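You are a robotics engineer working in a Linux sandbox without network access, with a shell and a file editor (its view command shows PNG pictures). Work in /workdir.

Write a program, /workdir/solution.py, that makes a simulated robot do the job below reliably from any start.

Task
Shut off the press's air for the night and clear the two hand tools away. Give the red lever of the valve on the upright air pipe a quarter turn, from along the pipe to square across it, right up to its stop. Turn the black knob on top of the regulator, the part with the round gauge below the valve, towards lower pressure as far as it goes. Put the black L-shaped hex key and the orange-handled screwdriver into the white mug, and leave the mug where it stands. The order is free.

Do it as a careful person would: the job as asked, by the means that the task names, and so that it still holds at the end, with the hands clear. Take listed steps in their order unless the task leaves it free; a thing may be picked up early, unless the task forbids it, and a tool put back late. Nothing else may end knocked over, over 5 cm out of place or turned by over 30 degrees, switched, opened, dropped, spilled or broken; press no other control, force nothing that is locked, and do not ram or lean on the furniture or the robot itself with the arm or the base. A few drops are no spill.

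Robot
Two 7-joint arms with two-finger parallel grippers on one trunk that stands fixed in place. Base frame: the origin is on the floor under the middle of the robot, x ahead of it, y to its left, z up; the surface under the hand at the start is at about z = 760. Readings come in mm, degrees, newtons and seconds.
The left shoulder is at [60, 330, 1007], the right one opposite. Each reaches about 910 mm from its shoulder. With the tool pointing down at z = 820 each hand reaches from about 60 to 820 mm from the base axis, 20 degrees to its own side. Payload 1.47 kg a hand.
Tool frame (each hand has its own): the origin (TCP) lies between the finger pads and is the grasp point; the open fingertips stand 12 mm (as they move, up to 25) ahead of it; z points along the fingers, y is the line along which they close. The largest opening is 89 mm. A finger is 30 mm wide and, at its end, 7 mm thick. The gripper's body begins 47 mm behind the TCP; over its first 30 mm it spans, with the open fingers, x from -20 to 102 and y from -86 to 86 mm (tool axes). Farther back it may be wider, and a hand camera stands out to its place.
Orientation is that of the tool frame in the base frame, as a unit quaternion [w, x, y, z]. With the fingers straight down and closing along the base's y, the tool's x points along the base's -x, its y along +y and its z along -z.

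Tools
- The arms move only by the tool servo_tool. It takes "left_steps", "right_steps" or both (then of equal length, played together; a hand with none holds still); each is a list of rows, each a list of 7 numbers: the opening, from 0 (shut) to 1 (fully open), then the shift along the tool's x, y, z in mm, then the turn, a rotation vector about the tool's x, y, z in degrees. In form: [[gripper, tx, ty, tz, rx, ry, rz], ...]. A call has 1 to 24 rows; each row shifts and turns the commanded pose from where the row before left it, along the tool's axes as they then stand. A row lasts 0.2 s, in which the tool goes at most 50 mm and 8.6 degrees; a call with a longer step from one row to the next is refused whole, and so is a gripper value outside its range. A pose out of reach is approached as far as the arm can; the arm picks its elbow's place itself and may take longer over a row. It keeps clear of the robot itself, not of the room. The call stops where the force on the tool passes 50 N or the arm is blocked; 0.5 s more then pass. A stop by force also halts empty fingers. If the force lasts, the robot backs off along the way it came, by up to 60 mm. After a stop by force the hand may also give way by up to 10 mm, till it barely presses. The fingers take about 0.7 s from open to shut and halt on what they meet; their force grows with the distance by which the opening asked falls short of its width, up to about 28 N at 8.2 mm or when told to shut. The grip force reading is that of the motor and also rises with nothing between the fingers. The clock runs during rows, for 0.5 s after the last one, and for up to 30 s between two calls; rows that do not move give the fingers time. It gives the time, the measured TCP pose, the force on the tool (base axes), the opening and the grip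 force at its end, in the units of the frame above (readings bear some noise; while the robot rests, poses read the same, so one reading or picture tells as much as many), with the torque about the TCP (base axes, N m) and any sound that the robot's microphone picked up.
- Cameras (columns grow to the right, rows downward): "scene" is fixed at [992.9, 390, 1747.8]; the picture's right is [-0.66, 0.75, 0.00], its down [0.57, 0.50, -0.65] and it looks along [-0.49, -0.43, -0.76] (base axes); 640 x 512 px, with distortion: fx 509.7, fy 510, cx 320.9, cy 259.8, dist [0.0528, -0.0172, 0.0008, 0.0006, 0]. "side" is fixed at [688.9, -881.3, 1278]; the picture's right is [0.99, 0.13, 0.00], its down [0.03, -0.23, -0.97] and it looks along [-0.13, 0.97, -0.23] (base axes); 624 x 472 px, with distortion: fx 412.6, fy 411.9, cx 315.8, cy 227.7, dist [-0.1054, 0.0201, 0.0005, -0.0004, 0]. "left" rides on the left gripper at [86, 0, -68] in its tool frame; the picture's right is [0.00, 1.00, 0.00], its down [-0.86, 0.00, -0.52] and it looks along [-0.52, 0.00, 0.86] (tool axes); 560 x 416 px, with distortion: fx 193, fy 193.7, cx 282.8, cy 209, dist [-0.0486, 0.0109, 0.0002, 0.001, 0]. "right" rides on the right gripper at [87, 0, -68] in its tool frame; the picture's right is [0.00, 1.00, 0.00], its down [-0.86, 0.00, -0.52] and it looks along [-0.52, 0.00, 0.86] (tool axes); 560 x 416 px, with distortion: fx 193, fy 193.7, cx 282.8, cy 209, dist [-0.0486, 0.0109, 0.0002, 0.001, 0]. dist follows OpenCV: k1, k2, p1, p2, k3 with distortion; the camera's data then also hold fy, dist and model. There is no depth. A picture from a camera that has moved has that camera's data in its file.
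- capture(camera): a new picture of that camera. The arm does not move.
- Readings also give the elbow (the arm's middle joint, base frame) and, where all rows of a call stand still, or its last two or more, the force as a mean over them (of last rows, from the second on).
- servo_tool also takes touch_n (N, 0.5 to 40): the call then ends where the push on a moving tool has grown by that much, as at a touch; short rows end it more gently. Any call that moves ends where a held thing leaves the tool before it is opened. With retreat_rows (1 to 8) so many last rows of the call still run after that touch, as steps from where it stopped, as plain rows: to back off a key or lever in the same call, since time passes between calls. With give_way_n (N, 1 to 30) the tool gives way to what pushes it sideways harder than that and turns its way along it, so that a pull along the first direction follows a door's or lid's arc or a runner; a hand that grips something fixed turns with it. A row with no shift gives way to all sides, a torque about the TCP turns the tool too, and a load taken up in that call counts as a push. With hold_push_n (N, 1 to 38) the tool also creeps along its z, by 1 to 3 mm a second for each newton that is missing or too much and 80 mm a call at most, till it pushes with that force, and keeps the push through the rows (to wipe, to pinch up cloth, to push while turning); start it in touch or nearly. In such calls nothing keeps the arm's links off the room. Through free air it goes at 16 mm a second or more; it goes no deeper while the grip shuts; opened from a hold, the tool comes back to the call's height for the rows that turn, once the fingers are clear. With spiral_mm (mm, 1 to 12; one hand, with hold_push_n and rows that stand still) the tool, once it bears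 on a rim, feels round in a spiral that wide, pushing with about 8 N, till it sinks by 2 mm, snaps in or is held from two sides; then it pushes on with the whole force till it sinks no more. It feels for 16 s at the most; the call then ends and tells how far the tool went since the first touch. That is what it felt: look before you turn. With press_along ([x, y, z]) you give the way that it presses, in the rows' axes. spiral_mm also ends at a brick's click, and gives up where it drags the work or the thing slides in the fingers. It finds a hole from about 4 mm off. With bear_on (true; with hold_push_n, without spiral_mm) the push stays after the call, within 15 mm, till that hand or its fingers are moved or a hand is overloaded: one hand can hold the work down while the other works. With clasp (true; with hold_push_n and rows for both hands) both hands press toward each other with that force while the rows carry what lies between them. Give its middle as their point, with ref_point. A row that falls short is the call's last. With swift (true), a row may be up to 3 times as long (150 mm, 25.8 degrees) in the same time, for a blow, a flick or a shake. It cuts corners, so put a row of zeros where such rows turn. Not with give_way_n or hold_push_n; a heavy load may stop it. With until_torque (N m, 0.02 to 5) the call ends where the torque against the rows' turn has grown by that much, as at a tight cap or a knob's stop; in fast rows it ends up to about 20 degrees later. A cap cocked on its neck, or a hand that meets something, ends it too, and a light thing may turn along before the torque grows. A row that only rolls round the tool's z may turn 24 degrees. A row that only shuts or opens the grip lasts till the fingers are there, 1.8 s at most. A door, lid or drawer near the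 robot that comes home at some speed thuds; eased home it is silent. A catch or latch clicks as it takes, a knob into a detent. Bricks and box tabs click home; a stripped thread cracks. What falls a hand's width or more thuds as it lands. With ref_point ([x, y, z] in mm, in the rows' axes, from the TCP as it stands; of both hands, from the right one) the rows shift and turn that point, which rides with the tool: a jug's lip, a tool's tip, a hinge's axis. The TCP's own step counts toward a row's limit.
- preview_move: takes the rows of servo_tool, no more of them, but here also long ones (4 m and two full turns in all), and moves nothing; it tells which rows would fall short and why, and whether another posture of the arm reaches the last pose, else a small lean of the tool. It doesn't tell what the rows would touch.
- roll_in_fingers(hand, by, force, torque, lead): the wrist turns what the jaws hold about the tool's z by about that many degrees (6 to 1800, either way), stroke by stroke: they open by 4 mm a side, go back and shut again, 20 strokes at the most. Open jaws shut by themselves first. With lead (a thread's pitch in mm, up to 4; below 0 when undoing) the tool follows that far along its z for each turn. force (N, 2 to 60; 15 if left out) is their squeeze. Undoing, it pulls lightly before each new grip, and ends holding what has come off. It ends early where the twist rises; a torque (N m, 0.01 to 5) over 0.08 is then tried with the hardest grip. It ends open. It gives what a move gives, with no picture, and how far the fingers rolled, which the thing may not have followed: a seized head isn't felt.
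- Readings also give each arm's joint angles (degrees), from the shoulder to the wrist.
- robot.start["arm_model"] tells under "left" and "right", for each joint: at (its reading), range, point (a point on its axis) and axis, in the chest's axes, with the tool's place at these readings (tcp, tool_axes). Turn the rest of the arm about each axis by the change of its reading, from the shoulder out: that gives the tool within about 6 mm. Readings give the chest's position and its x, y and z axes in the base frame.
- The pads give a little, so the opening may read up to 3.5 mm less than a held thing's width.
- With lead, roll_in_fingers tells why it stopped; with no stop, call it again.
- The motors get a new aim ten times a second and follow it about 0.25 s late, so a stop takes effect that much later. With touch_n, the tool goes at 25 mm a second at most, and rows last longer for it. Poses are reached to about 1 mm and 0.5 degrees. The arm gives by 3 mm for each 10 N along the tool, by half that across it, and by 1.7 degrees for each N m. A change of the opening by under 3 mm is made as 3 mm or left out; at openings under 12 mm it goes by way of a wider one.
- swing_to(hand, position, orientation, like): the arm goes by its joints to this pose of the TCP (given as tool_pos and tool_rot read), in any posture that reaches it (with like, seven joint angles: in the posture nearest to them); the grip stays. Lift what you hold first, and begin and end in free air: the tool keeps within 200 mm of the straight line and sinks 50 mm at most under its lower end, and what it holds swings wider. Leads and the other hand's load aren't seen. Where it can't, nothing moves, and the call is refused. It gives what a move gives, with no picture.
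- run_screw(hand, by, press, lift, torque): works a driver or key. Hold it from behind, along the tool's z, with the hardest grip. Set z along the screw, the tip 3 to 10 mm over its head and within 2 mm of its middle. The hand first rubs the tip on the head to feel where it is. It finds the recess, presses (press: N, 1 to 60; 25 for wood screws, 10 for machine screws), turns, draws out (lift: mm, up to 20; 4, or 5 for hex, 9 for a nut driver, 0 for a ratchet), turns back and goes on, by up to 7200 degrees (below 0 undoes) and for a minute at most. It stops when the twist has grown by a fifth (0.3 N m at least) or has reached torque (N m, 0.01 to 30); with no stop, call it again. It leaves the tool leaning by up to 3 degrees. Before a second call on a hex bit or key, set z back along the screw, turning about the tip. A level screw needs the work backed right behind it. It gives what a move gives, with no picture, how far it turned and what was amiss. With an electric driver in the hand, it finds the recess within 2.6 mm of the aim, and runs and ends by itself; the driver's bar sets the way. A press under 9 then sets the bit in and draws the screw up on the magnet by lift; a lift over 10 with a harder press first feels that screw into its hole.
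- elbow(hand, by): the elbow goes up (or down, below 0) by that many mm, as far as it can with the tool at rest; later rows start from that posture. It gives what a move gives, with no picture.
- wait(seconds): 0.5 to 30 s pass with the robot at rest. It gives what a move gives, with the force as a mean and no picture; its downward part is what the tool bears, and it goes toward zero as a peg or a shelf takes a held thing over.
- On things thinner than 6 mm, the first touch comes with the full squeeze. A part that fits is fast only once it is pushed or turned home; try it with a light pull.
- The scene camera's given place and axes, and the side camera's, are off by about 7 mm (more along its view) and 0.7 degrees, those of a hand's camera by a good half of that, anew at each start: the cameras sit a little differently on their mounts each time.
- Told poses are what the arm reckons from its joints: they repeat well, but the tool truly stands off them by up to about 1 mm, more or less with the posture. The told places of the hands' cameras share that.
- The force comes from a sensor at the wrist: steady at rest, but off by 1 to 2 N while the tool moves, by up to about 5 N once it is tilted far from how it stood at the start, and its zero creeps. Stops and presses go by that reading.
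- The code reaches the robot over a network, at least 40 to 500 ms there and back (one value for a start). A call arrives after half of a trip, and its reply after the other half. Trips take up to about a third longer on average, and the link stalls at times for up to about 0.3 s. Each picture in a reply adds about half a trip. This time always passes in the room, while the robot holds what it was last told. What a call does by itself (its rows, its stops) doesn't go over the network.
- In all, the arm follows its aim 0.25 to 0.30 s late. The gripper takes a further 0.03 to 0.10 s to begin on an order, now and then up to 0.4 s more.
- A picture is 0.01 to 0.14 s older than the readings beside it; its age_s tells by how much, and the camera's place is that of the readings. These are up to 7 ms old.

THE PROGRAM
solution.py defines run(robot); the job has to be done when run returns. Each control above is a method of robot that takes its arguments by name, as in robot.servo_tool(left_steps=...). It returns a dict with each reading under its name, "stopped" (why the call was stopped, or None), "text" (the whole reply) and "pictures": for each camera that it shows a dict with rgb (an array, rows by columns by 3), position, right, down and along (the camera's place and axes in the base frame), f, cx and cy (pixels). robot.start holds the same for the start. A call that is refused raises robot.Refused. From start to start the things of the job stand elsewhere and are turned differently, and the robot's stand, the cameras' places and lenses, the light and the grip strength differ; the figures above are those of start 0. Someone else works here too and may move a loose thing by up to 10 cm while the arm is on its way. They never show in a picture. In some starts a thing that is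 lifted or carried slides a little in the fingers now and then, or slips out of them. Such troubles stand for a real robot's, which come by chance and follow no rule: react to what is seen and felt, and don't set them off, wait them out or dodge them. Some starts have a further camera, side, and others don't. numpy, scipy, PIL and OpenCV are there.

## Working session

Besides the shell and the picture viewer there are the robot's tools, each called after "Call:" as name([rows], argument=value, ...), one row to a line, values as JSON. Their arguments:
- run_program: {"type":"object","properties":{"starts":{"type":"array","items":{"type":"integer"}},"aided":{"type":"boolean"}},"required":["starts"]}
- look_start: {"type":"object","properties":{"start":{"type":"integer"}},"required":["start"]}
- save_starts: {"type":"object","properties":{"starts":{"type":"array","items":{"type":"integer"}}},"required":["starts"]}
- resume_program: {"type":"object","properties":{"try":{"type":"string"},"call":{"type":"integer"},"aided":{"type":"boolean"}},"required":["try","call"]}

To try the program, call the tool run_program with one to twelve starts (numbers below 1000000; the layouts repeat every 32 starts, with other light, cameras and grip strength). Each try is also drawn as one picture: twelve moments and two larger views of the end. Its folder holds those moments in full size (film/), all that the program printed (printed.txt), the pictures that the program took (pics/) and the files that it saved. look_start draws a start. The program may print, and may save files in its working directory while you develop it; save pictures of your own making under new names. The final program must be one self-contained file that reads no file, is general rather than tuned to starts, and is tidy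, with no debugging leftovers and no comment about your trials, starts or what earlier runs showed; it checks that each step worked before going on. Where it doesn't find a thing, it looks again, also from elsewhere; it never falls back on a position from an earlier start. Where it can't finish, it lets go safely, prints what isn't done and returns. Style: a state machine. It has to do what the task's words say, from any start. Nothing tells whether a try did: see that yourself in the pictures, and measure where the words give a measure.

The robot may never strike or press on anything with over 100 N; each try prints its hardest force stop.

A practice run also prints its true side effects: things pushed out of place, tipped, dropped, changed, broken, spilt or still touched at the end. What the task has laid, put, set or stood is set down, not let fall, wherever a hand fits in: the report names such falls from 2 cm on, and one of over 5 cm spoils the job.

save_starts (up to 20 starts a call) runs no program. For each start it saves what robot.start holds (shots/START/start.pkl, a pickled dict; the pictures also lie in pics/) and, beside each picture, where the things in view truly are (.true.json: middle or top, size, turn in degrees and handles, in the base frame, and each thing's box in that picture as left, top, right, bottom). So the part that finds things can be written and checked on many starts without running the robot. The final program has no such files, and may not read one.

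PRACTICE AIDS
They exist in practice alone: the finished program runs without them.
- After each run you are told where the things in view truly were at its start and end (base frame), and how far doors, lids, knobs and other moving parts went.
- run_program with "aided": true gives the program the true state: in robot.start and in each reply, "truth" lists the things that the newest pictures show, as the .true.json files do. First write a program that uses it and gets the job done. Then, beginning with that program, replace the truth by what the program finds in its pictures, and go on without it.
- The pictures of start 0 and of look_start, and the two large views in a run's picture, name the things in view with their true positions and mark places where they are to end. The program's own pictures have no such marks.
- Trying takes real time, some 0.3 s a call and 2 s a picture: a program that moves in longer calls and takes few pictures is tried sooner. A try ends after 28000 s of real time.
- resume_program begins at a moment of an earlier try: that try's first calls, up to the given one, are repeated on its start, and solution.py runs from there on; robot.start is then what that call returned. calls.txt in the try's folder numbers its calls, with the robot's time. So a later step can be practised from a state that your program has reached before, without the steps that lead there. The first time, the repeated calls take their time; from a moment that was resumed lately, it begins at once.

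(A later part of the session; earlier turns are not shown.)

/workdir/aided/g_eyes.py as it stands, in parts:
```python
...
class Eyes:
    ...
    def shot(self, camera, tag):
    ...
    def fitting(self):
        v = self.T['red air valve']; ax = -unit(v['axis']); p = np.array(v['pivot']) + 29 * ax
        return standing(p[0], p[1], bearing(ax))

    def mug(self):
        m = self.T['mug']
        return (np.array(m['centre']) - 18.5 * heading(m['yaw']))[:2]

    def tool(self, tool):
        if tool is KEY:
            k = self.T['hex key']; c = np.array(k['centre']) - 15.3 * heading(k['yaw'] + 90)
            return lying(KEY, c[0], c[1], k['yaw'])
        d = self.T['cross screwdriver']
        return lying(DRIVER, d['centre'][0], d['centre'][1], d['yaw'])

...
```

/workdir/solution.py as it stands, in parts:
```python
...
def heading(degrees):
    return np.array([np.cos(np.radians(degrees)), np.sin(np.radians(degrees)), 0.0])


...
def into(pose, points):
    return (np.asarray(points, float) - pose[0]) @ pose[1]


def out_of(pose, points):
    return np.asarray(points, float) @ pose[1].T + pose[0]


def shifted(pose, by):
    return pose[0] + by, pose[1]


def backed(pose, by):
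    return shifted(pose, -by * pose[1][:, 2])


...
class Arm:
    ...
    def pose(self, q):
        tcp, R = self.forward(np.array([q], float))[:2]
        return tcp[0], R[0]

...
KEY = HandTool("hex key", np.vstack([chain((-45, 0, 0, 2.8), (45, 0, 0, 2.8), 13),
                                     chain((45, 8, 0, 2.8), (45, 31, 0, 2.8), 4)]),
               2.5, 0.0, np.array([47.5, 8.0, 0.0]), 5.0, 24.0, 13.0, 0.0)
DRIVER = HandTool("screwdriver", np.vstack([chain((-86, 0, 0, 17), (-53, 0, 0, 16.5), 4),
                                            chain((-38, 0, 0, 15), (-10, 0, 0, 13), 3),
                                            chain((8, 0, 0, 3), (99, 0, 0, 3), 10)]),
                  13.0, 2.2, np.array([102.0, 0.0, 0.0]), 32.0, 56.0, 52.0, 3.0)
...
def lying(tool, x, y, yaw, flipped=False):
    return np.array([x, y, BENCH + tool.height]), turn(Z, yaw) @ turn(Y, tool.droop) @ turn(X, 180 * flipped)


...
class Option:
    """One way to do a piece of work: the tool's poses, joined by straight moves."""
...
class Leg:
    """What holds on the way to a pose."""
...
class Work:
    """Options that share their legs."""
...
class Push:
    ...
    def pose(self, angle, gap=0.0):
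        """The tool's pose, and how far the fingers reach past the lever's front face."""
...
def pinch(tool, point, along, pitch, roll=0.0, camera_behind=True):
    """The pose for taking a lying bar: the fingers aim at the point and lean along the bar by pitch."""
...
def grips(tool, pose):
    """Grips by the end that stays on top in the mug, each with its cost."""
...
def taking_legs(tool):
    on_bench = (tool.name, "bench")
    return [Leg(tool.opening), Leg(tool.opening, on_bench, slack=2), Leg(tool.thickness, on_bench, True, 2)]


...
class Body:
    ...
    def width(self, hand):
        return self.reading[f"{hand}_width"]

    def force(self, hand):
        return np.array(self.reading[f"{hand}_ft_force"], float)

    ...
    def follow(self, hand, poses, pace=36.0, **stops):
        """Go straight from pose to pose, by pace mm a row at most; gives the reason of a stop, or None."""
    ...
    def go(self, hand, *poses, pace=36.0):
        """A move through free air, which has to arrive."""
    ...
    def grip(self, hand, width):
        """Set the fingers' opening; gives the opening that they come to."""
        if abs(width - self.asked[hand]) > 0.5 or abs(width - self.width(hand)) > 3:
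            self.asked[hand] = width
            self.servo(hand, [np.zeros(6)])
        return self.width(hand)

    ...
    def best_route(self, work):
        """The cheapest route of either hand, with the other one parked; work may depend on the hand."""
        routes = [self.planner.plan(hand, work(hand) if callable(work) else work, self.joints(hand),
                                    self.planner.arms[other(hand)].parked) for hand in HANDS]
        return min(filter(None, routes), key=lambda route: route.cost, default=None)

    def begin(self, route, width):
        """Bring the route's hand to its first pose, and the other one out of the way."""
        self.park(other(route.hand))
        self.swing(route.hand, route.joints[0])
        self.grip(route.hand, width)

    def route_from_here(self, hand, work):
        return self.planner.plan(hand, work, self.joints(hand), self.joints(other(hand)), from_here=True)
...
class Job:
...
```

```bash
cd /workdir && for s in 26 6; do echo "=== $s"; awk '/^KNOB/{f=1} f' runs/013_start$s/printed.txt | cut -c1-170 | grep -v '^\.\.\.' | head -34; done; grep -h arc runs/013_start25/printed.txt | cut -c1-200 | tail -5; grep -c SETBACK runs/013_start*/printed.txt
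```

```text
=== 26
KNOB -0.0
t=141 down [-0.  -0.4  0.2] | left [587.7, -45.2, 785.1] F [0.4, 0.4, 0.5] T [-0.08, 0.04, 0.01] w 24.0 0.0 stopped in row 8 (left hand): the force on the tool changed by
t=142 pressed [ 0.3 -0.8  0.2] | left [588.0, -45.6, 785.1] F [-3.8, 2.8, 10.8] T [0.08, 0.14, 0.02] w 24.8 2.9  
t=148 shut | left [588.3, -45.3, 784.7] F [-2.1, 2.0, 10.6] T [0.04, 0.14, -0.01] w 6.0 3.4  
      moved hex key [641.0, -30.0, 762.0] 63.0 180
t=150 lifted | left [587.9, -44.6, 902.2] F [0.1, 0.4, 0.1] T [-0.07, 0.01, 0.01] w 0.0 22.8 stopped in row 7 (left hand): the held thing left the tool; the comman 
   inhand lifted [-48.7 -25.  140.3] want [-42.   15.3  22.4] handle [-34.2 -14.1 140.3] 180
SETBACK lost
t=159 down [0.5 0.1 0.2] | left [636.1, -74.3, 785.1] F [-0.4, 0.3, 0.8] T [-0.01, -0.01, 0.01] w 23.6 0.8 stopped in row 8 (left hand): the force on the tool changed by 
t=160 pressed [ 0.8 -0.1  0.2] | left [636.4, -74.5, 785.1] F [-1.7, 1.7, 8.6] T [0.12, 0.15, -0.01] w 24.0 1.5  
t=161 shut | left [635.9, -75.0, 784.4] F [-2.0, 1.4, 8.7] T [0.01, 0.07, 0.0] w 0.0 22.1  
t=164 lifted | left [635.2, -74.3, 904.1] F [0.2, 0.3, 0.0] T [-0.06, 0.03, 0.01] w 0.0 22.1  
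   inhand lifted [-42.2  15.6 142. ] want [-42.   15.3  22.4] handle [-32.2  30.7 142. ] 180
SETBACK lost
t=173 down [0.4 0.2 0.2] | left [636.0, -74.2, 785.1] F [-0.2, 0.2, 0.5] T [-0.03, 0.02, 0.02] w 23.6 0.1 stopped in row 8 (left hand): the force on the tool changed by a
t=174 pressed [0.6 0.1 0.2] | left [636.2, -74.3, 785.1] F [-1.6, 1.9, 8.4] T [0.08, 0.18, 0.0] w 24.0 1.4  
t=175 shut | left [635.5, -74.6, 784.2] F [-3.5, 2.3, 9.7] T [0.07, 0.09, 0.01] w 0.0 21.3  
t=177 lifted | left [634.9, -75.4, 904.6] F [-0.1, 0.3, -0.3] T [-0.06, -0.02, 0.0] w 0.0 21.8  
   inhand lifted [-43.2  15.2 142.6] want [-42.   15.3  22.4] handle [-33.3  30.3 142.6] 180
SETBACK lost
t=186 down [ 0.2 -0.1  0.2] | left [635.8, -74.5, 785.1] F [-0.2, 0.2, 0.7] T [-0.05, -0.04, 0.01] w 23.6 0.1 stopped in row 8 (left hand): the force on the tool changed 
t=187 pressed [ 0.4 -0.2  0.1] | left [636.0, -74.6, 785.0] F [-1.6, 1.9, 8.6] T [0.07, 0.16, -0.01] w 24.0 1.6  
t=188 shut | left [636.7, -74.5, 784.4] F [-1.4, 1.8, 9.0] T [0.03, 0.06, 0.0] w 0.0 21.4  
t=190 lifted | left [634.9, -74.1, 904.3] F [0.2, 0.2, -0.4] T [-0.04, 0.0, 0.01] w 0.0 21.5  
   inhand lifted [-42.   14.6 142.3] want [-42.   15.3  22.4] handle [-32.1  29.8 142.3] 180
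SETBACK lost
t=199 down [-0.1 -0.   0.2] | left [635.5, -74.4, 785.1] F [-0.3, 0.2, 0.5] T [-0.03, -0.03, 0.01] w 23.6 0.1 stopped in row 8 (left hand): the force on the tool changed 
t=200 pressed [ 0.3 -0.2  0.2] | left [635.9, -74.6, 785.1] F [-3.3, 2.8, 9.5] T [0.08, 0.12, -0.01] w 24.4 1.7  
t=201 shut | left [636.5, -74.8, 784.4] F [-2.0, 1.9, 9.2] T [0.06, 0.08, -0.02] w 0.0 22.8  
t=203 lifted | left [635.5, -74.6, 905.0] F [0.0, 0.1, -0.2] T [-0.04, -0.02, 0.01] w 0.0 22.6  
   inhand lifted [-42.3  15.3 143. ] want [-42.   15.3  22.4] handle [-32.3  30.4 143. ] 180
SETBACK lost
t=219 down [ 0.1 -0.1  0.3] | left [823.6, -10.9, 789.2] F [0.8, 0.2, 0.2] T [-0.07, 0.0, -0.03] w 21.6 0.0 stopped in row 8 (left hand): the force on the tool changed by
t=220 pressed [ 1.  -0.4 -0. ] | left [824.5, -11.2, 788.9] F [-3.0, 1.5, 6.7] T [-0.02, 0.08, -0.01] w 22.0 0.7  
=== 6
KNOB -0.0
t=149 down [-0.1 -0.4  0.2] | right [726.0, -65.1, 786.1] F [0.4, 0.0, 0.6] T [0.0, 0.01, 0.01] w 23.6 0.4 stopped in row 8 (right hand): the force on the tool changed by
t=150 pressed [ 0.1 -0.1  0.2] | right [726.2, -64.8, 786.1] F [-4.4, -1.9, 8.9] T [-0.05, 0.24, 0.02] w 23.9 1.4  
t=152 shut | right [727.8, -65.1, 786.0] F [-2.3, -2.0, 9.1] T [0.02, 0.12, 0.05] w 5.9 26.8  
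t=153 lifted | right [726.1, -65.3, 828.9] F [-0.1, -0.3, -0.5] T [0.04, -0.03, 0.0] w 0.0 19.8 stopped in row 3 (right hand): the held thing left the tool; the comma 
   inhand lifted [-46.3  14.1  63.9] want [-41.9  15.3  20.5] handle [-36.4  -0.9  64.6] 0
SETBACK lost
t=167 down [0.7 0.4 0.5] | right [725.8, -63.3, 786.4] F [0.0, -0.2, 0.4] T [0.02, 0.01, 0.0] w 23.6 0.1 stopped in row 8 (right hand): the force on the tool changed by a
t=168 pressed [0.7 0.6 0.5] | right [725.8, -63.1, 786.4] F [-0.9, -0.3, 7.6] T [-0.06, 0.17, 0.0] w 23.9 0.1  
t=170 shut | right [726.3, -64.4, 786.1] F [-2.0, -2.4, 9.1] T [0.0, 0.15, 0.04] w 5.6 26.6  
t=171 lifted | right [724.1, -63.9, 827.8] F [0.2, 0.2, -0.6] T [-0.03, 0.02, -0.01] w 0.0 22.5 stopped in row 3 (right hand): the held thing left the tool; the comma 
   inhand lifted [-44.   14.7  62.9] want [-41.9  15.3  20.5] handle [-34.1  -0.3  63.6] 0
SETBACK lost
t=184 down [0.6 0.3 0.2] | right [725.7, -63.4, 786.1] F [0.3, 0.0, 0.4] T [0.0, 0.0, 0.0] w 23.6 0.1 stopped in row 8 (right hand): the force on the tool changed by as m
t=185 pressed [0.7 0.6 0.2] | right [725.8, -63.1, 786.1] F [-3.8, -1.6, 9.0] T [-0.06, 0.27, -0.02] w 23.9 1.8  
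t=187 shut | right [726.5, -65.1, 785.9] F [-1.1, -2.4, 9.0] T [-0.01, 0.16, 0.02] w 5.9 26.6  
t=188 lifted | right [724.5, -63.7, 834.5] F [0.0, 0.1, 0.0] T [0.01, -0.02, 0.0] w 0.0 22.5 stopped in row 4 (right hand): the held thing left the tool; the comma 
   inhand lifted [-46.   14.7  69.5] want [-41.9  15.3  20.5] handle [-36.1  -0.4  70.2] 0
SETBACK lost
t=201 down [-0.3  0.4  0.3] | right [723.8, -62.3, 786.2] F [-0.2, -0.1, 0.6] T [0.03, 0.0, 0.01] w 23.9 0.1 stopped in row 8 (right hand): the force on the tool changed 
t=203 pressed [0.1 0.6 0.3] | right [724.2, -62.1, 786.2] F [-3.4, -0.7, 8.4] T [-0.01, 0.22, 0.02] w 23.9 1.4  
t=204 shut | right [725.7, -63.3, 786.2] F [-2.3, -2.5, 9.1] T [0.01, 0.15, 0.04] w 5.6 27.0  
      moved hex key [680.0, -61.0, 762.0] 156.0 0
t=206 lifted | right [723.8, -63.2, 827.7] F [0.2, -0.1, -0.7] T [0.01, 0.02, 0.01] w 0.0 22.6 stopped in row 3 (right hand): the held thing left the tool; the comma 
   inhand lifted [-45.5  15.   62.8] want [-41.9  15.3  20.5] handle [-35.6  -0.   63.4] 0
SETBACK lost
t=218 down [0.4 0.1 0.4] | right [723.5, -63.3, 786.3] F [0.0, -0.3, 0.6] T [0.04, 0.01, 0.0] w 23.6 0.0 stopped in row 8 (right hand): the force on the tool changed by a
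t=220 pressed [0.8 0.5 0.3] | right [723.9, -62.9, 786.2] F [-4.1, -1.7, 8.8] T [0.0, 0.24, 0.02] w 23.9 0.7  
t=221 shut | right [724.9, -64.0, 786.1] F [-0.7, -1.6, 8.8] T [0.04, 0.14, 0.01] w 5.6 26.9  
t=223 lifted | right [722.5, -64.4, 828.7] F [0.2, -0.1, -0.1] T [0.03, 0.02, -0.01] w 0.0 21.8 stopped in row 3 (right hand): the held thing left the tool; the comma 
   inhand lifted [-44.6  14.2  63.8] want [-41.9  15.3  20.5] handle [-35.   -1.   64.5] 0
SETBACK lost
t=238 down [-0.2 -0.  -0.4] | right [655.6, -201.7, 787.2] F [0.3, 0.0, 0.1] T [0.02, 0.03, 0.0] w 56.0 0.2  
t=240 shut | right [655.7, -201.9, 787.5] F [-0.4, -0.1, 0.1] T [0.03, -0.02, 0.0] w 33.1 27.9  
t=57 arc 69.0 68.0 [ 8.6 27.  -3.5] | left [856.8, 80.8, 1177.2] F [-13.4, -4.3, 19.6] T [0.16, -0.15, 0.21] w 0.0 22.2  
t=58 arc 80.0 81.0 [ 6.6 25.6 -3.6] | left [857.4, 89.8, 1158.4] F [-9.7, -0.1, 20.3] T [0.16, -0.15, 0.2] w 0.0 22.3  
t=59 arc 86.5 86.5 [ 4.6 25.2 -3.4] | left [857.5, 92.7, 1149.3] F [-5.8, 1.7, 20.0] T [0.16, -0.17, 0.15] w 0.0 22.5  
t=60 arc 92.0 88.0 [ 2.3 31.7 -2.7] | left [857.7, 94.4, 1147.4] F [1.9, 3.1, 25.7] T [0.18, -0.34, 0.05] w 0.0 23.0  
t=62 arc 93.5 88.0 [0. 0. 0.] | left [857.8, 94.9, 1147.6] F [-0.7, -0.9, 0.6] T [-0.01, -0.23, 0.01] w 0.0 22.9 stopped in row 1 (left hand): the arm was blocked (hand on something o 
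runs/013_start10/printed.txt:10
runs/013_start11/printed.txt:0
runs/013_start18/printed.txt:1
runs/013_start2/printed.txt:1
runs/013_start25/printed.txt:2
runs/013_start26/printed.txt:5
runs/013_start27/printed.txt:0
runs/013_start28/printed.txt:0
runs/013_start30/printed.txt:1
runs/013_start6/printed.txt:5
```

```bash
cd /workdir && for s in 18 2; do echo "=== $s"; grep -B6 SETBACK runs/013_start$s/printed.txt | cut -c1-190; done; python - <<'E'
import json,glob
for t in json.load(open(glob.glob('/workdir/shots/0/pics/*scene*.true.json')[0]))['things']: print(t)
E
grep -n -i -E 'slip|left the|thud|sound' runs/013_start10/calls.txt | head; tail -n 62 runs/013_start6/calls.txt | head -30 | cut -c1-200
```

```text
=== 18
t=177 down [-0.1  0.3  0.1] | left [560.6, -164.4, 785.0] F [-0.3, 0.7, 0.8] T [-0.05, -0.02, 0.0] w 23.6 0.1 stopped in row 8 (left hand): the force on the tool changed by as much 
t=178 pressed [ 0.2 -0.2 -0. ] | left [560.9, -164.9, 784.9] F [-3.4, 2.7, 9.5] T [0.06, 0.1, -0.01] w 24.4 1.3  
t=180 shut | left [561.8, -164.6, 784.6] F [-1.9, 3.3, 9.8] T [0.03, 0.12, -0.03] w 6.0 27.0  
      moved hex key [586.0, -139.0, 763.0] 45.0 0
t=182 lifted | left [560.9, -164.5, 904.9] F [-0.2, 0.4, -0.2] T [-0.05, -0.03, 0.0] w 0.0 22.6 stopped in row 7 (left hand): the held thing left the tool; the comman 
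   inhand lifted [-34.4  10.4 141.9] want [-42.   15.3  22.4] handle [-28.3  -6.8 141.9] 0
SETBACK lost
=== 2
t=181 down [0.3 0.  0.4] | left [694.3, 273.5, 785.3] F [-0.1, 0.3, 0.6] T [-0.05, 0.03, -0.01] w 23.6 0.2 stopped in row 8 (left hand): the force on the tool changed by as much 
t=182 pressed [0.7 0.5 0.3] | left [694.7, 274.0, 785.2] F [-4.9, -0.2, 11.0] T [-0.08, 0.23, -0.01] w 24.8 2.4  
t=184 shut | left [694.7, 274.2, 785.0] F [-3.3, -0.3, 10.6] T [-0.1, 0.07, 0.0] w 6.0 26.7  
      moved hex key [736.0, 256.0, 762.0] -58.0 0
t=186 lifted | left [693.8, 273.4, 860.1] F [-0.1, -0.1, 0.2] T [0.01, -0.01, 0.0] w 0.0 20.5 stopped in row 5 (left hand): the held thing left the tool; the comman 
   inhand lifted [-23.2  39.   98.2] want [-42.   15.3  22.4] handle [-20.8  22.2  98.2] 0
SETBACK lost
{'name': 'red air valve', 'centre': [821.0, 50.0, 1179.0], 'handles': [[821.0, 50.0, 1195.0]], 'moves': 'turns', 'axis': [-1.0, 0.0, 0.0], 'pivot': [821.0, 50.0, 1125.0], 'now': 0.0, 'shut_open': [90.0, 0.0], 'box': [196, 307, 220, 360]}
{'name': 'pressure knob', 'centre': [850.0, -45.0, 971.0], 'handles': [[850.0, -45.0, 973.0]], 'moves': 'turns', 'axis': [0.0, 0.0, -1.0], 'pivot': [850.0, -45.0, 956.0], 'now': 200.0, 'shut_open': [0.0, 320.0], 'box': [164, 364, 188, 390]}
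{'name': 'hex key', 'centre': [715.0, 158.0, 762.0], 'size': [95.0, 36.0, 5.0], 'yaw': -12.0, 'tilt': 0, 'foot_top_z': [760.0, 765.0], 'handles': [[703.0, 145.0, 762.0]], 'box': [297, 424, 336, 469]}
{'name': 'mug', 'centre': [473.0, 50.0, 807.0], 'size': [116.0, 78.0, 95.0], 'yaw': 166.0, 'tilt': 0, 'foot_top_z': [760.0, 855.0], 'handles': [[420.0, 63.0, 815.0]], 'box': [333, 298, 380, 351]}
{'name': 'cross screwdriver', 'centre': [581.0, -139.0, 775.0], 'size': [204.0, 34.0, 31.0], 'yaw': 55.0, 'tilt': 0, 'foot_top_z': [760.0, 791.0], 'handles': [[549.0, -186.0, 775.0]], 'box': [250, 274, 271, 352]}
100 174.9 s capture
101 176.8 s swing_to
102 177.2 s capture
103 179.4 s servo_tool
104 181.0 s servo_tool
105 183.7 s servo_tool
106 185.1 s servo_tool
107 186.7 s servo_tool
108 188.5 s servo_tool
109 189.0 s capture
110 191.3 s servo_tool
111 191.8 s capture
112 192.7 s capture
113 194.5 s swing_to
114 195.0 s capture
115 197.1 s servo_tool
116 198.7 s servo_tool
117 201.2 s servo_tool
118 202.7 s servo_tool
119 204.3 s servo_tool
120 205.7 s servo_tool
121 206.1 s capture
122 208.2 s servo_tool
123 208.6 s capture
124 209.4 s capture
125 211.3 s swing_to
126 211.8 s capture
127 213.7 s servo_tool
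128 215.3 s servo_tool
129 218.2 s servo_tool
```

```bash
cd /workdir && python - <<'E'
s=open('aided/g_eyes.py').read()
s=s.replace("""k = self.T['hex key']; c = np.array(k['centre']) - 15.3 * heading(k['yaw'] + 90)
            return lying(KEY, c[0], c[1], k['yaw'])""","""k = self.T['hex key']; fl = k['tilt'] > 90; c = np.array(k['centre']) - 15.3 * heading(k['yaw'] + (-90 if fl else 90))
            return lying(KEY, c[0], c[1], k['yaw'], fl)""")
open('aided/g_eyes.py','w').write(s)
E
mkdir -p exp && cat > exp/x1.py <<'E'

def run(robot):
    job = Job(robot); w, b = job.world, job.body; e = job.eyes
    w.fitting = e.fitting(); w.mug = e.mug()
    for tool in (KEY, DRIVER): w.on_bench[tool.name] = e.tool(tool)
    def upd():
        for t in b.reading.get('truth', []): e.T[t['name']] = t
    def state(hand, tag):
        upd(); t = e.T['hex key']; P = b.pose(hand)
        print('   ', tag, 'c', into(P, t['centre']).round(1), 'h', into(P, t['handles'][0]).round(1), 'tilt', t['tilt'], t['foot_top_z'], 'w', b.width(hand), b.reading[hand + '_finger_force'], 'Fz', b.force(hand)[2], (b.reading['stopped'] or '')[25:60])
    first = True
    for x, pitch, press, shut in TRIALS:
        upd(); pose = w.on_bench[KEY.name] = e.tool(KEY)
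        g = pinch(KEY, out_of(pose, (x, 0, 0)), pose[1][:, 0], pitch)
        work = Work([Option([backed(g, 60), g, shifted(g, 120 * Z)])], taking_legs(KEY)[:2] + [Leg(5, ('bench', KEY.name))], 1)
        route = None if first else b.route_from_here(hand, work)
        if route is None:
            route = b.best_route(work)
            if route is None: print('unreachable'); return
            hand = route.hand; b.begin(route, 24); first = False
        print('TRIAL', x, pitch, press, shut)
        b.grip(hand, 24); b.go(hand, backed(g, 60), backed(g, 16))
        b.follow(hand, [g, shifted(g, -4 * Z)], 3, touch_n=4)
        b.follow(hand, [shifted(b.aim[hand], -press * Z)], 4)
        b.grip(hand, shut); state(hand, 'shut')
        ok = True
        for h in (4, 20, 40, 40, 80, 120, 120, 120, 60, 3):
            st = b.follow(hand, [shifted(g, h * Z)], 20); state(hand, f'h{h}')
            if st or b.width(hand) < 2: ok = False; break
        print('RESULT', x, pitch, press, shut, ok, h)
        b.grip(hand, 24); b.go(hand, shifted(g, 120 * Z)); e.shot(hand, 'x')
    print('.' * 1500)

TRIALS = [(-42, 0, 7, 0)] * 3 + [(-42, -4, 7, 0)] * 2 + [(-42, 0, 7, 3)] * 2 + [(-35, 0, 7, 0)] * 2 + [(0, 0, 7, 0)] * 2 + [(-42, 0, 12, 0)] * 2
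E
cat src/[a-f]*.py aided/*.py exp/x1.py > solution.py
```

```text
(no output)
```

Call:
run_program(starts=[1,26,10,27], aided=true)

```text
start 1: the program ran to its end; ended at 230 s after 219 calls; force stops 0; side effects: none; picture: runs/014_start1/film.png
truly, at the start (base frame, mm): red air valve middle [821.0, 50.0, 1179.0], turned to 0.0 degrees (shut 90.0, open 0.0); pressure knob middle [850.0, -45.0, 971.0], turned to 200.0 degrees (shut 0.0, open 320.0); hex key middle [553.0, 134.0, 762.0], turned 70.0 degrees; mug middle [379.0, -103.0, 807.0], turned -153.0 degrees; cross screwdriver middle [676.0, -200.0, 775.0], turned -40.0 degrees
truly, at the end (base frame, mm): red air valve middle [821.0, 50.0, 1179.0], turned to 0.0 degrees (shut 90.0, open 0.0); pressure knob middle [850.0, -45.0, 971.0], turned to 200.0 degrees (shut 0.0, open 320.0); hex key middle [558.0, 134.0, 762.0], turned 68.0 degrees; mug middle [379.0, -103.0, 807.0], turned -153.0 degrees; cross screwdriver middle [676.0, -200.0, 775.0], turned -40.0 degrees
truly, parts that move: red air valve turns from 90 (shut) to 0 (open) degrees: 0 at the start, 0 to 0 on the way, 0 at the end; pressure knob turns from 0 (shut) to 320 (open) degrees: 200 at the start, 200 to 200 on the way, 200 at the end
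60.0, 765.0] w 6.0 26.7 Fz 18.9 
    h4 c [-42.8  14.3  21.6] h [-33.6  -0.2  21.7] tilt 0 [764.0, 769.0] w 6.0 26.6 Fz -0.7 
    h20 c [-43.2  14.9  21.3] h [-33.1  -0.   22.3] tilt 1 [780.0, 785.0] w 6.0 27.2 Fz -0.8 
    h40 c [-43.5  14.7  21.4] h [-33.4  -0.2  22.4] tilt 1 [800.0, 805.0] w 6.0 26.6 Fz -0.9 
    h40 c [-43.3  15.1  21.6] h [-33.2   0.1  21.6] tilt 0 [800.0, 805.0] w 6.0 26.4 Fz -1.0 
    h80 c [-43.3  14.5  21.9] h [-33.2  -0.4  21.9] tilt 0 [840.0, 846.0] w 6.0 27.0 Fz -0.3 
    h120 c [-43.3  14.9  21.7] h [-33.1   0.   21.7] tilt 1 [880.0, 885.0] w 6.0 27.0 Fz -1.0 
    h120 c [-43.1  15.1  22.2] h [-33.    0.2  22.2] tilt 0 [881.0, 886.0] w 6.0 26.6 Fz -0.4 
    h120 c [-43.1  15.1  22.2] h [-33.    0.2  22.2] tilt 0 [881.0, 886.0] w 6.0 27.0 Fz -0.4 
    h60 c [-42.6  14.2  21.8] h [-33.4  -0.4  21.8] tilt 0 [820.0, 826.0] w 6.0 27.3 Fz -0.6 
    h3 c [-42.9  14.6  21.9] h [-33.7   0.1  21.9] tilt 0 [763.0, 769.0] w 6.0 27.0 Fz -0.6 
RESULT -42 0 12 0 True 3
.........................................................................................................................................................................................................................................................................................................................................................................................................................................................................................................................................................................................................................................................................................................................................................................................................................................................................................................................................................................................................................................................................................................................................................................................................................................................................................................................................................................................................................................................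...................................................................................................

start 26: the program ran to its end; ended at 206 s after 182 calls; force stops 0; side effects: none; picture: runs/014_start26/film.png
truly, at the start (base frame, mm): red air valve middle [871.0, 200.0, 1179.0], turned to 0.0 degrees (shut 90.0, open 0.0); pressure knob middle [900.0, 105.0, 971.0], turned to 200.0 degrees (shut 0.0, open 320.0); hex key middle [608.0, -5.0, 762.0], turned 43.0 degrees; mug middle [400.0, 90.0, 807.0], turned -114.0 degrees; cross screwdriver middle [799.0, 7.0, 775.0], turned -36.0 degrees
truly, at the end (base frame, mm): red air valve middle [871.0, 200.0, 1179.0], turned to 0.0 degrees (shut 90.0, open 0.0); pressure knob middle [900.0, 105.0, 971.0], turned to 200.0 degrees (shut 0.0, open 320.0); hex key middle [537.0, -83.0, 762.0], turned 94.0 degrees; mug middle [400.0, 90.0, 807.0], turned -114.0 degrees; cross screwdriver middle [799.0, 7.0, 775.0], turned -36.0 degrees; umbrella shaft middle [741.0, -462.0, 767.0], turned -84.0 degrees; umbrella shaft middle [589.0, -515.0, 767.0], turned -80.0 degrees; umbrella shaft middle [762.0, -465.0, 780.0], turned -86.0 degrees; umbrella shaft middle [710.0, -498.0, 777.0], turned -82.0 degrees; umbrella shaft middle [773.0, -461.0, 769.0], turned -87.0 degrees; umbrella shaft middle [726.0, -498.0, 778.0], turned -83.0 degrees; umbrella shaft middle [719.0, -498.0, 767.0], turned -82.0 degrees; umbrella shaft middle [733.0, -494.0, 767.0], turned -84.0 degrees; umbrella shaft middle [740.0, -496.0, 778.0], turned -84.0 degrees; umbrella shaft middle [786.0, -460.0, 767.0], turned -88.0 degrees; umbrella shaft middle [699.0, -525.0, 777.0], turned -81.0 degrees
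truly, parts that move: red air valve turns from 90 (shut) to 0 (open) degrees: 0 at the start, 0 to 0 on the way, 0 at the end; pressure knob turns from 0 (shut) to 320 (open) degrees: 200 at the start, 200 to 200 on the way, 200 at the end
 21.7] tilt 0 [800.0, 805.0] w 6.0 26.2 Fz -0.5 
    h80 c [-43.8  15.1  21.8] h [-34.7  -0.2  21.8] tilt 1 [840.0, 846.0] w 6.0 26.8 Fz -0.4 
    h120 c [-43.4  14.8  21.5] h [-34.3  -0.5  22.5] tilt 1 [880.0, 885.0] w 6.0 27.1 Fz -0.7 
    h120 c [-44.2  15.3  21.5] h [-34.1  -0.   22.5] tilt 1 [880.0, 885.0] w 6.0 26.7 Fz -0.2 
    h120 c [-44.2  15.3  21.5] h [-34.1  -0.   22.5] tilt 1 [880.0, 885.0] w 6.0 27.3 Fz -0.3 
    h60 c [-43.9  15.4  22.3] h [-34.7   0.1  22.3] tilt 1 [820.0, 825.0] w 6.0 26.7 Fz -0.3 
    h3 c [-44.2  15.4  22. ] h [-34.1   0.1  22. ] tilt 1 [763.0, 769.0] w 6.0 26.4 Fz 0.0 
RESULT -42 0 12 0 True 3
TRIAL -42 0 12 0
    shut c [-43.4  15.6  21.7] h [-34.2   0.3  21.7] tilt 0 [760.0, 765.0] w 6.0 27.1 Fz 15.4 
    h4 c [-43.3  14.3  26.8] h [-34.2  -1.1  26.9] tilt 0 [760.0, 765.0] w 6.0 0.0 Fz -0.2 
    h20 c [-42.3  14.7  42.5] h [-32.3  -0.7  42.4] tilt 0 [760.0, 765.0] w 0.0 21.4 Fz -0.2 nd): the held thing left the tool; 
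RESULT -42 0 12 0 False 20
............................................................................................................................................................................................................................................................................................................................................................................................................................................................................................................................................................................................................................................................................................................................................................................................................................................................................................................................................................................................................................................................................................................................................................................................................................................................................................................................................................................................................................................................................................................................................................

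start 10: the program ran to its end; ended at 231 s after 157 calls; force stops 0; side effects: none; picture: runs/014_start10/film.png
truly, at the start (base frame, mm): red air valve middle [757.0, 474.0, 1179.0], turned to 0.0 degrees (shut 90.0, open 0.0); pressure knob middle [845.0, 428.0, 971.0], turned to 200.0 degrees (shut 0.0, open 320.0); hex key middle [647.0, 149.0, 762.0], turned 115.0 degrees; mug middle [316.0, 147.0, 807.0], turned -103.0 degrees; cross screwdriver middle [470.0, 186.0, 775.0], turned -53.0 degrees
truly, at the end (base frame, mm): red air valve middle [757.0, 474.0, 1179.0], turned to 0.0 degrees (shut 90.0, open 0.0); pressure knob middle [845.0, 428.0, 971.0], turned to 200.0 degrees (shut 0.0, open 320.0); hex key middle [685.0, 11.0, 762.0], turned 170.0 degrees; mug middle [316.0, 147.0, 807.0], turned -103.0 degrees; cross screwdriver middle [470.0, 186.0, 775.0], turned -53.0 degrees; umbrella shaft middle [1063.0, -230.0, 767.0], turned -35.0 degrees; umbrella shaft middle [1133.0, -85.0, 767.0], turned -39.0 degrees; umbrella shaft middle [1151.0, -73.0, 780.0], turned -41.0 degrees
truly, parts that move: red air valve turns from 90 (shut) to 0 (open) degrees: 0 at the start, 0 to 0 on the way, 0 at the end; pressure knob turns from 0 (shut) to 320 (open) degrees: 200 at the start, 200 to 200 on the way, 200 at the end
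5.0] w 0.0 22.5 Fz -0.2 nd): the held thing left the tool; 
RESULT -35 0 7 0 False 20
TRIAL 0 0 7 0
    shut c [-2.1 15.1 21.7] h [ 7.4 -0.1 22.7] tilt 0 [760.0, 765.0] w 6.0 27.3 Fz 10.0 
    h4 c [-2.7 14.9 22.6] h [ 7.  -0.1 21.6] tilt 0 [764.0, 769.0] w 6.0 27.4 Fz -0.5 
    h20 c [-2.  14.6 22.9] h [ 7.7 -0.5 22.9] tilt 0 [780.0, 785.0] w 6.0 27.4 Fz -0.4 
    h40 c [-2.4 14.5 21.9] h [ 7.3 -0.6 21.9] tilt 0 [799.0, 804.0] w 6.0 27.4 Fz -0.3 
    h40 c [-2.7 14.6 22.3] h [ 6.9 -0.4 22.3] tilt 0 [800.0, 805.0] w 6.0 26.8 Fz -0.3 
    h80 c [-2.2 15.2 22.2] h [ 7.  -0.7 22.2] tilt 0 [841.0, 846.0] w 6.0 27.6 Fz -0.6 
    h120 c [ 50.6  69.4 140.9] h [ 58.3  53.1 141. ] tilt 2 [761.0, 769.0] w 0.0 21.7 Fz 0.0 nd): the held thing left the tool; 
RESULT 0 0 7 0 False 120
TRIAL 0 0 7 0
    shut c [-1.1 14.8 21.9] h [ 8.  -0.5 22.8] tilt 0 [760.0, 765.0] w 6.0 27.5 Fz 9.0 
    h4 c [-1.2 15.1 22.5] h [ 7.9 -0.2 22.5] tilt 0 [764.0, 769.0] w 6.0 27.1 Fz -0.4 
    h20 c [-1.2 15.3 21.9] h [ 7.9 -0.  21.9] tilt 0 [780.0, 785.0] w 6.0 27.4 Fz -0.5 
    h40 c [-1.4 15.1 22.3] h [ 8.6 -0.5 22.3] tilt 0 [801.0, 806.0] w 6.0 26.8 Fz -0.3 
    h40 c [-1.3 15.3 22.5] h [ 8.7 -0.4 22.5] tilt 0 [800.0, 805.0] w 6.0 27.0 Fz -0.4 
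    h80 c [-1.5 14.8 22.1] h [ 8.5 -0.8 22.1] tilt 0 [840.0, 845.0] w 6.0 27.2 Fz -0.8 
    h120 c [-1.4 15.3 21.7] h [ 8.7 -0.3 21.7] tilt 0 [879.0, 884.0] w 6.0 27.0 Fz -0.6 
    h120 c [-0.9 14.8 22.4] h [ 8.2 -0.5 22.4] tilt 0 [880.0, 885.0] w 6.0 27.2 Fz -0.5 
    h120 c [-0.9 14.8 22.4] h [ 8.2 -0.5 22.4] tilt 0 [880.0, 885.0] w 6.0 27.1 Fz -0.4 
    h60 c [-1.5 15.  23. ] h [ 8.6 -0.6 23. ] tilt 0 [820.0, 825.0] w 6.0 27.1 Fz -0.3 
    h3 c [-1.6 15.3 22.5] h [ 8.5 -0.4 22.5] tilt 0 [763.0, 768.0] w 6.0 27.1 Fz -0.3 
RESULT 0 0 7 0 True 3
TRIAL -42 0 12 0
    shut c [-44.6  14.5  21.3] h [-35.2   0.2  21.4] tilt 0 [760.0, 765.0] w 6.0 26.9 Fz 13.1 
    h4 c [-45.3  15.4  21.4] h [-35.1  -0.2  21.5] tilt 1 [765.0, 771.0] w 6.0 26.9 Fz -0.1 
    h20 c [-44.2  15.2  22. ] h [-35.   0.  22.] tilt 1 [779.0, 785.0] w 6.0 26.5 Fz -0.4 
    h40 c [-45.1  15.2  22. ] h [-35.9   0.   22.1] tilt 1 [800.0, 806.0] w 6.0 26.8 Fz 0.0 
    h40 c [-45.   15.2  21.7] h [-35.7  -0.   21.7] tilt 1 [800.0, 806.0] w 6.0 26.9 Fz -0.2 
    h80 c [-45.2  14.9  21.5] h [-36.   -0.4  21.5] tilt 1 [841.0, 847.0] w 6.0 26.6 Fz -0.1 
    h120 c [-13.   23.3 113.4] h [ -8.8   8.9 103.4] tilt 34 [764.0, 818.0] w 0.0 18.3 Fz -0.1 
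RESULT -42 0 12 0 False 120
unreachable

start 27: the program ran to its end; ended at 218 s after 181 calls; force stops 1, the hardest at 54 N; side effects: none; picture: runs/014_start27/film.png
truly, at the start (base frame, mm): red air valve middle [821.0, 0.0, 1179.0], turned to 0.0 degrees (shut 90.0, open 0.0); pressure knob middle [850.0, -95.0, 971.0], turned to 200.0 degrees (shut 0.0, open 320.0); hex key middle [413.0, -81.0, 762.0], turned -19.0 degrees; mug middle [396.0, 100.0, 807.0], turned 24.0 degrees; cross screwdriver middle [330.0, -255.0, 775.0], turned 54.0 degrees
truly, at the end (base frame, mm): red air valve middle [821.0, 0.0, 1179.0], turned to 0.0 degrees (shut 90.0, open 0.0); pressure knob middle [850.0, -95.0, 971.0], turned to 200.0 degrees (shut 0.0, open 320.0); hex key middle [411.0, -62.0, 762.0], turned 39.0 degrees; mug middle [396.0, 100.0, 807.0], turned 24.0 degrees; cross screwdriver middle [330.0, -255.0, 775.0], turned 54.0 degrees
truly, parts that move: red air valve turns from 90 (shut) to 0 (open) degrees: 0 at the start, 0 to 0 on the way, 0 at the end; pressure knob turns from 0 (shut) to 320 (open) degrees: 200 at the start, 200 to 200 on the way, 200 at the end
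.1  22.7] tilt 1 [880.0, 885.0] w 6.0 26.7 Fz -0.2 
    h120 c [-42.1  15.2  21.8] h [-32.8   0.1  22.8] tilt 1 [880.0, 885.0] w 6.0 26.6 Fz -0.2 
    h60 c [-42.3  14.6  22.4] h [-33.1  -0.6  22.4] tilt 1 [819.0, 825.0] w 6.0 26.8 Fz -0.2 
    h3 c [-41.9  14.9  21.8] h [-32.6  -0.2  22.8] tilt 1 [763.0, 769.0] w 6.0 27.3 Fz 0.0 
RESULT -42 0 12 0 True 3
TRIAL -42 0 12 0
    shut c [-42.3  14.6  23. ] h [-32.2  -0.3  23.1] tilt 0 [760.0, 765.0] w 6.0 26.9 Fz 20.6 
    h4 c [-42.2  14.8  22.8] h [-32.1  -0.1  22.8] tilt 0 [764.0, 769.0] w 6.0 26.9 Fz 0.4 
    h20 c [-41.7  15.3  22.5] h [-32.6   0.1  22.6] tilt 0 [779.0, 785.0] w 6.0 27.0 Fz -0.1 
    h40 c [-41.8  14.8  22. ] h [-32.6  -0.3  22. ] tilt 1 [800.0, 805.0] w 6.0 26.9 Fz 0.1 
    h40 c [-41.7  14.4  22.8] h [-32.5  -0.8  22.9] tilt 1 [800.0, 805.0] w 6.0 27.0 Fz -0.1 
    h80 c [-27.2  26.1 103. ] h [-24.5   8.2 103.1] tilt 0 [760.0, 765.0] w 0.0 20.5 Fz -0.1 nd): the held thing left the tool; 
RESULT -42 0 12 0 False 80
.........................................................................................................................................................................................................................................................................................................................................................................................................................................................................................................................................................................................................................................................................................................................................................................................................................................................................................................................................................................................................................................................................................................................................................................................................................................................................................................................................................................................................................................................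...................................................................................................
```

```bash
cd /workdir && for s in 1 26 10 27; do echo "=== $s"; grep RESULT runs/014_start$s/printed.txt | tr '\n' ';' | sed 's/RESULT//g'; echo; done; for s in 26 27; do echo == $s;  grep -B3 'False' runs/014_start$s/printed.txt | cut -c1-150; done; grep shut runs/014_start27/printed.txt
```

```text
=== 1
 -42 0 7 0 True 3; -42 0 7 0 True 3; -42 0 7 0 True 3; -42 -4 7 0 False 4; -42 -4 7 0 True 3; -42 0 7 3 True 3; -42 0 7 3 True 3; -35 0 7 0 True 3; -35 0 7 0 True 3; 0 0 7 0 True 3; 0 0 7 0 True 3; -42 0 12 0 True 3; -42 0 12 0 True 3;
=== 26
 -42 0 7 0 False 40; -42 0 7 0 True 3; -42 0 7 0 True 3; -42 -4 7 0 False 60; -42 -4 7 0 False 4; -42 0 7 3 True 3; -42 0 7 3 False 40; -35 0 7 0 True 3; -35 0 7 0 True 3; 0 0 7 0 False 4; 0 0 7 0 False 80; -42 0 12 0 True 3; -42 0 12 0 False 20;
=== 10
 -42 0 7 0 True 3; -42 0 7 0 True 3; -42 0 7 0 False 40; -42 -4 7 0 False 4; -42 -4 7 0 False 4; -42 0 7 3 False 20; -42 0 7 3 False 80; -35 0 7 0 True 3; -35 0 7 0 False 20; 0 0 7 0 False 120; 0 0 7 0 True 3; -42 0 12 0 False 120;
=== 27
 -42 0 7 0 False 40; -42 0 7 0 False 40; -42 0 7 0 False 120; -42 -4 7 0 False 20; -42 -4 7 0 False 4; -42 0 7 3 False 4; -42 0 7 3 True 3; -35 0 7 0 False 3; -35 0 7 0 False 80; 0 0 7 0 True 3; 0 0 7 0 True 3; -42 0 12 0 True 3; -42 0 12 0 False 80;
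== 26
    h4 c [-42.   14.9  22.6] h [-31.9  -0.3  22.6] tilt 0 [764.0, 769.0] w 6.0 26.9 Fz -0.2 
    h20 c [-41.8  14.8  22.2] h [-31.7  -0.4  22.1] tilt 0 [779.0, 785.0] w 6.0 26.7 Fz -0.6 
    h40 c [-33.7 -24.3  59.8] h [-21.9 -10.5  59.8] tilt 179 [760.0, 767.0] w 0.0 22.1 Fz -0.3 
RESULT -42 0 7 0 False 40
--
    h120 c [-41.9 -14.5  19.9] h [-32.3  -0.4  20.5] tilt 179 [880.0, 885.0] w 6.0 27.3 Fz -0.2 
    h120 c [-42.  -14.6  20.8] h [-32.4  -0.5  20.4] tilt 179 [879.0, 885.0] w 6.0 26.9 Fz 0.0 
    h60 c [24.8 23.1 85.5] h [25.3  5.9 85.6] tilt 0 [760.0, 765.0] w 0.0 21.9 Fz 0.2 nd): the held thing left the tool; 
RESULT -42 -4 7 0 False 60
TRIAL -42 -4 7 0
    shut c [-44.   14.8  20. ] h [-34.2  -0.1  20.7] tilt 2 [760.0, 766.0] w 6.0 26.9 Fz 9.8 
    h4 c [-43.1  14.4  24.1] h [-33.5  -0.6  25.7] tilt 0 [760.0, 765.0] w 0.0 21.7 Fz 2.4 
RESULT -42 -4 7 0 False 4
--
    h4 c [-43.2  15.5  22.5] h [-33.5  -0.4  22.5] tilt 0 [764.0, 769.0] w 6.0 27.3 Fz -0.2 
    h20 c [-42.9  15.   22.2] h [-34.2  -0.8  22.3] tilt 0 [781.0, 786.0] w 6.0 26.5 Fz 0.1 
    h40 c [-33.   21.2  62.5] h [-26.3   5.6  62.6] tilt 0 [760.0, 765.0] w 2.8 0.0 Fz 0.2 nd): the held thing left the tool; 
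RESULT -42 0 7 3 False 40
--
TRIAL 0 0 7 0
    shut c [-1.1 15.2 23.3] h [ 8.4  0.  24.4] tilt 0 [760.0, 765.0] w 5.2 26.1 Fz 10.6 
    h4 c [ 1.3 13.7 27.2] h [10.6 -1.6 27.2] tilt 0 [760.0, 765.0] w 0.0 20.4 Fz 0.6 nd): the held thing left the tool; 
RESULT 0 0 7 0 False 4
--
    h40 c [-1.7 14.6 22.3] h [ 8.6 -0.6 22.3] tilt 0 [800.0, 806.0] w 6.0 26.8 Fz -0.2 
    h40 c [-1.7 14.5 21.8] h [ 8.6  0.3 22.8] tilt 0 [800.0, 805.0] w 6.0 27.3 Fz -0.5 
    h80 c [-1.3 27.5 82. ] h [ 9.  13.3 80. ] tilt 13 [769.0, 796.0] w 0.0 15.2 Fz -0.5 
RESULT 0 0 7 0 False 80
--
    shut c [-43.4  15.6  21.7] h [-34.2   0.3  21.7] tilt 0 [760.0, 765.0] w 6.0 27.1 Fz 15.4 
    h4 c [-43.3  14.3  26.8] h [-34.2  -1.1  26.9] tilt 0 [760.0, 765.0] w 6.0 0.0 Fz -0.2 
    h20 c [-42.3  14.7  42.5] h [-32.3  -0.7  42.4] tilt 0 [760.0, 765.0] w 0.0 21.4 Fz -0.2 nd): the held thing left the tool; 
RESULT -42 0 12 0 False 20
== 27
    h4 c [-41.1  14.6  22.2] h [-31.5  -0.4  22.2] tilt 0 [764.0, 769.0] w 6.0 27.4 Fz -0.8 
    h20 c [-41.7  15.8  43.2] h [-32.1   0.9  42.2] tilt 0 [760.0, 765.0] w 4.8 0.1 Fz -0.3 
    h40 c [-42.3  15.9  58.8] h [-32.7   1.   58.8] tilt 0 [760.0, 765.0] w 0.0 22.7 Fz -0.8 and): the held thing left the tool;
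RESULT -42 0 7 0 False 40
--
    h4 c [-41.7  15.2  22.5] h [-32.1   0.3  22.5] tilt 0 [763.0, 769.0] w 6.0 26.7 Fz -0.6 
    h20 c [-41.9  14.7  22.5] h [-32.2  -0.3  22.5] tilt 0 [780.0, 785.0] w 6.0 27.1 Fz -1.3 
    h40 c [-34.4  29.1  62.9] h [-33.9  12.   62.9] tilt 0 [760.0, 765.0] w 0.0 20.8 Fz -0.6 and): the held thing left the tool;
RESULT -42 0 7 0 False 40
--
    h40 c [-41.2  14.9  21.9] h [-31.4  -0.7  21.9] tilt 0 [800.0, 805.0] w 6.0 26.9 Fz -0.6 
    h80 c [-41.1  15.3  22.3] h [-31.2  -0.2  22.3] tilt 0 [841.0, 846.0] w 6.0 27.0 Fz -0.8 
    h120 c [-16.8  24.3 143.3] h [-10.7   7.1 143.2] tilt 0 [760.0, 765.0] w 0.0 20.5 Fz -0.7 and): the held thing left the tool;
RESULT -42 0 7 0 False 120
--
    shut c [-41.9  14.3  19.9] h [-32.3  -0.   21.6] tilt 0 [760.0, 765.0] w 6.0 4.8 Fz 13.7 
    h4 c [-42.   14.5  21.8] h [-32.3   0.2  21.5] tilt 2 [762.0, 769.0] w 6.0 4.8 Fz -0.2 
    h20 c [-42.3  14.   37.1] h [-33.1  -1.6  37.8] tilt 0 [760.0, 765.0] w 0.0 22.5 Fz -0.1 nd): the held thing left the tool; 
RESULT -42 -4 7 0 False 20
TRIAL -42 -4 7 0
    shut c [-42.7  14.9  25.3] h [-33.6  -0.8  26. ] tilt 0 [760.0, 765.0] w 0.0 21.7 Fz 7.5 nd): the held thing left the tool; 
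    h4 c [-43.4  15.   24.8] h [-33.4  -0.3  25.5] tilt 0 [760.0, 765.0] w 0.0 21.5 Fz 6.2 
RESULT -42 -4 7 0 False 4
TRIAL -42 0 7 3
    shut c [-41.8  14.8  21.9] h [-31.8  -0.5  22.9] tilt 0 [760.0, 765.0] w 6.0 18.6 Fz 12.7 
    h4 c [-41.1  15.2  27.6] h [-31.9  -0.3  27.6] tilt 0 [760.0, 765.0] w 2.4 0.0 Fz 0.1 nd): the held thing left the tool; 
RESULT -42 0 7 3 False 4
--
    h120 c [-35.9  15.2  22.4] h [-26.1  -0.3  22.4] tilt 1 [880.0, 885.0] w 6.0 26.7 Fz -0.2 
    h60 c [-35.7  15.   22.7] h [-26.   -0.5  22.7] tilt 0 [820.0, 825.0] w 6.0 27.0 Fz -0.2 
    h3 c [-36.2  19.4  27.4] h [-27.4   3.6  27.3] tilt 0 [760.0, 765.0] w 0.0 20.5 Fz 1.3 nd): the held thing left the tool; 
RESULT -35 0 7 0 False 3
--
    h40 c [-36.   14.5  22.4] h [-26.6  -1.   22.4] tilt 0 [800.0, 806.0] w 6.0 27.1 Fz -0.4 
    h40 c [-36.   14.5  22.1] h [-27.   -0.1  22.1] tilt 0 [800.0, 805.0] w 6.0 26.9 Fz -0.3 
    h80 c [-73.5 -21.9 102.2] h [-61.8 -35.2 102.1] tilt 2 [759.0, 766.0] w 0.0 21.7 Fz 0.0 nd): the held thing left the tool; 
RESULT -35 0 7 0 False 80
--
    h40 c [-41.8  14.8  22. ] h [-32.6  -0.3  22. ] tilt 1 [800.0, 805.0] w 6.0 26.9 Fz 0.1 
    h40 c [-41.7  14.4  22.8] h [-32.5  -0.8  22.9] tilt 1 [800.0, 805.0] w 6.0 27.0 Fz -0.1 
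    h80 c [-27.2  26.1 103. ] h [-24.5   8.2 103.1] tilt 0 [760.0, 765.0] w 0.0 20.5 Fz -0.1 nd): the held thing left the tool; 
RESULT -42 0 12 0 False 80
    shut c [-41.1  15.5  21.5] h [-31.4   0.6  21.5] tilt 0 [760.0, 765.0] w 6.0 26.6 Fz 14.4 
    shut c [-41.9  15.1  23. ] h [-32.2   0.1  22.9] tilt 0 [760.0, 765.0] w 6.0 26.0 Fz 14.9 
    shut c [-41.   15.1  22.5] h [-31.1  -0.4  21.5] tilt 0 [760.0, 765.0] w 6.0 26.8 Fz 13.1 
    shut c [-41.9  14.3  19.9] h [-32.3  -0.   21.6] tilt 0 [760.0, 765.0] w 6.0 4.8 Fz 13.7 
    shut c [-42.7  14.9  25.3] h [-33.6  -0.8  26. ] tilt 0 [760.0, 765.0] w 0.0 21.7 Fz 7.5 nd): the held thing left the tool; 
    shut c [-41.8  14.8  21.9] h [-31.8  -0.5  22.9] tilt 0 [760.0, 765.0] w 6.0 18.6 Fz 12.7 
    shut c [-41.7  14.4  21.9] h [-32.    0.1  21.9] tilt 0 [760.0, 765.0] w 6.0 22.3 Fz 13.5 
    shut c [-35.3  14.7  22.1] h [-26.    0.2  22.1] tilt 0 [760.0, 765.0] w 6.0 26.8 Fz 13.0 
    shut c [-36.4  14.4  21.8] h [-26.5   0.3  21.8] tilt 0 [760.0, 765.0] w 6.0 26.8 Fz 13.6 
    shut c [ 0.2 14.7 21.9] h [ 9.4 -0.4 23. ] tilt 0 [760.0, 765.0] w 6.0 27.3 Fz 10.9 
    shut c [ 1.1 14.8 22.1] h [10.4 -0.4 22.1] tilt 0 [760.0, 765.0] w 6.0 27.2 Fz 0.5 nd): the held thing left the tool; 
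    shut c [-42.2  14.4  21.9] h [-33.   -0.8  21.9] tilt 0 [760.0, 765.0] w 6.0 26.9 Fz 0.8 nd): the force on the tool passed i
    shut c [-42.3  14.6  23. ] h [-32.2  -0.3  23.1] tilt 0 [760.0, 765.0] w 6.0 26.9 Fz 20.6 
```

```bash
cd /workdir && cat > exp/x2.py <<'E'

def run(robot):
    job = Job(robot); w, b = job.world, job.body; e = job.eyes
    w.fitting = e.fitting(); w.mug = e.mug()
    for tool in (KEY, DRIVER): w.on_bench[tool.name] = e.tool(tool)
    def upd():
        for t in b.reading.get('truth', []): e.T[t['name']] = t
    def state(hand, tag):
        upd(); t = e.T['cross screwdriver']; P = b.pose(hand)
        print('   ', tag, 'c', into(P, t['centre']).round(1), 'h', into(P, t['handles'][0]).round(1), 'tilt', t['tilt'], t['foot_top_z'], 'w', b.width(hand), b.reading[hand + '_finger_force'], 'Fz', b.force(hand)[2], (b.reading['stopped'] or '')[25:60])
    first = True
    for k in range(8):
        upd(); pose = w.on_bench[DRIVER.name] = e.tool(DRIVER)
        work = Work([Option([backed(g, 70), g, shifted(g, 120 * Z)], c) for g, c in grips(DRIVER, pose)], taking_legs(DRIVER)[:2] + [Leg(33, ('bench', DRIVER.name))], 1)
        route = None if first else b.route_from_here(hand, work)
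        if route is None:
            route = b.best_route(work)
            if route is None: print('unreachable'); return
            hand = route.hand; b.begin(route, 56); first = False
        g = route.option.poses[1]
        print('TRIAL')
        b.grip(hand, 56); b.go(hand, backed(g, 70), backed(g, 16), g)
        b.grip(hand, 0); state(hand, 'shut')
        ok = True
        for h in (4, 20, 40, 40, 80, 120, 120, 120, 60, 3):
            st = b.follow(hand, [shifted(g, h * Z)], 20); state(hand, f'h{h}')
            if st or b.width(hand) < 2: ok = False; break
        print('RESULT', ok, h)
        b.grip(hand, 56); b.go(hand, shifted(g, 120 * Z)); e.shot(hand, 'x')
    print('.' * 1500)
E
cat src/[a-f]*.py aided/*.py exp/x2.py > solution.py
```

```text
(no output)
```

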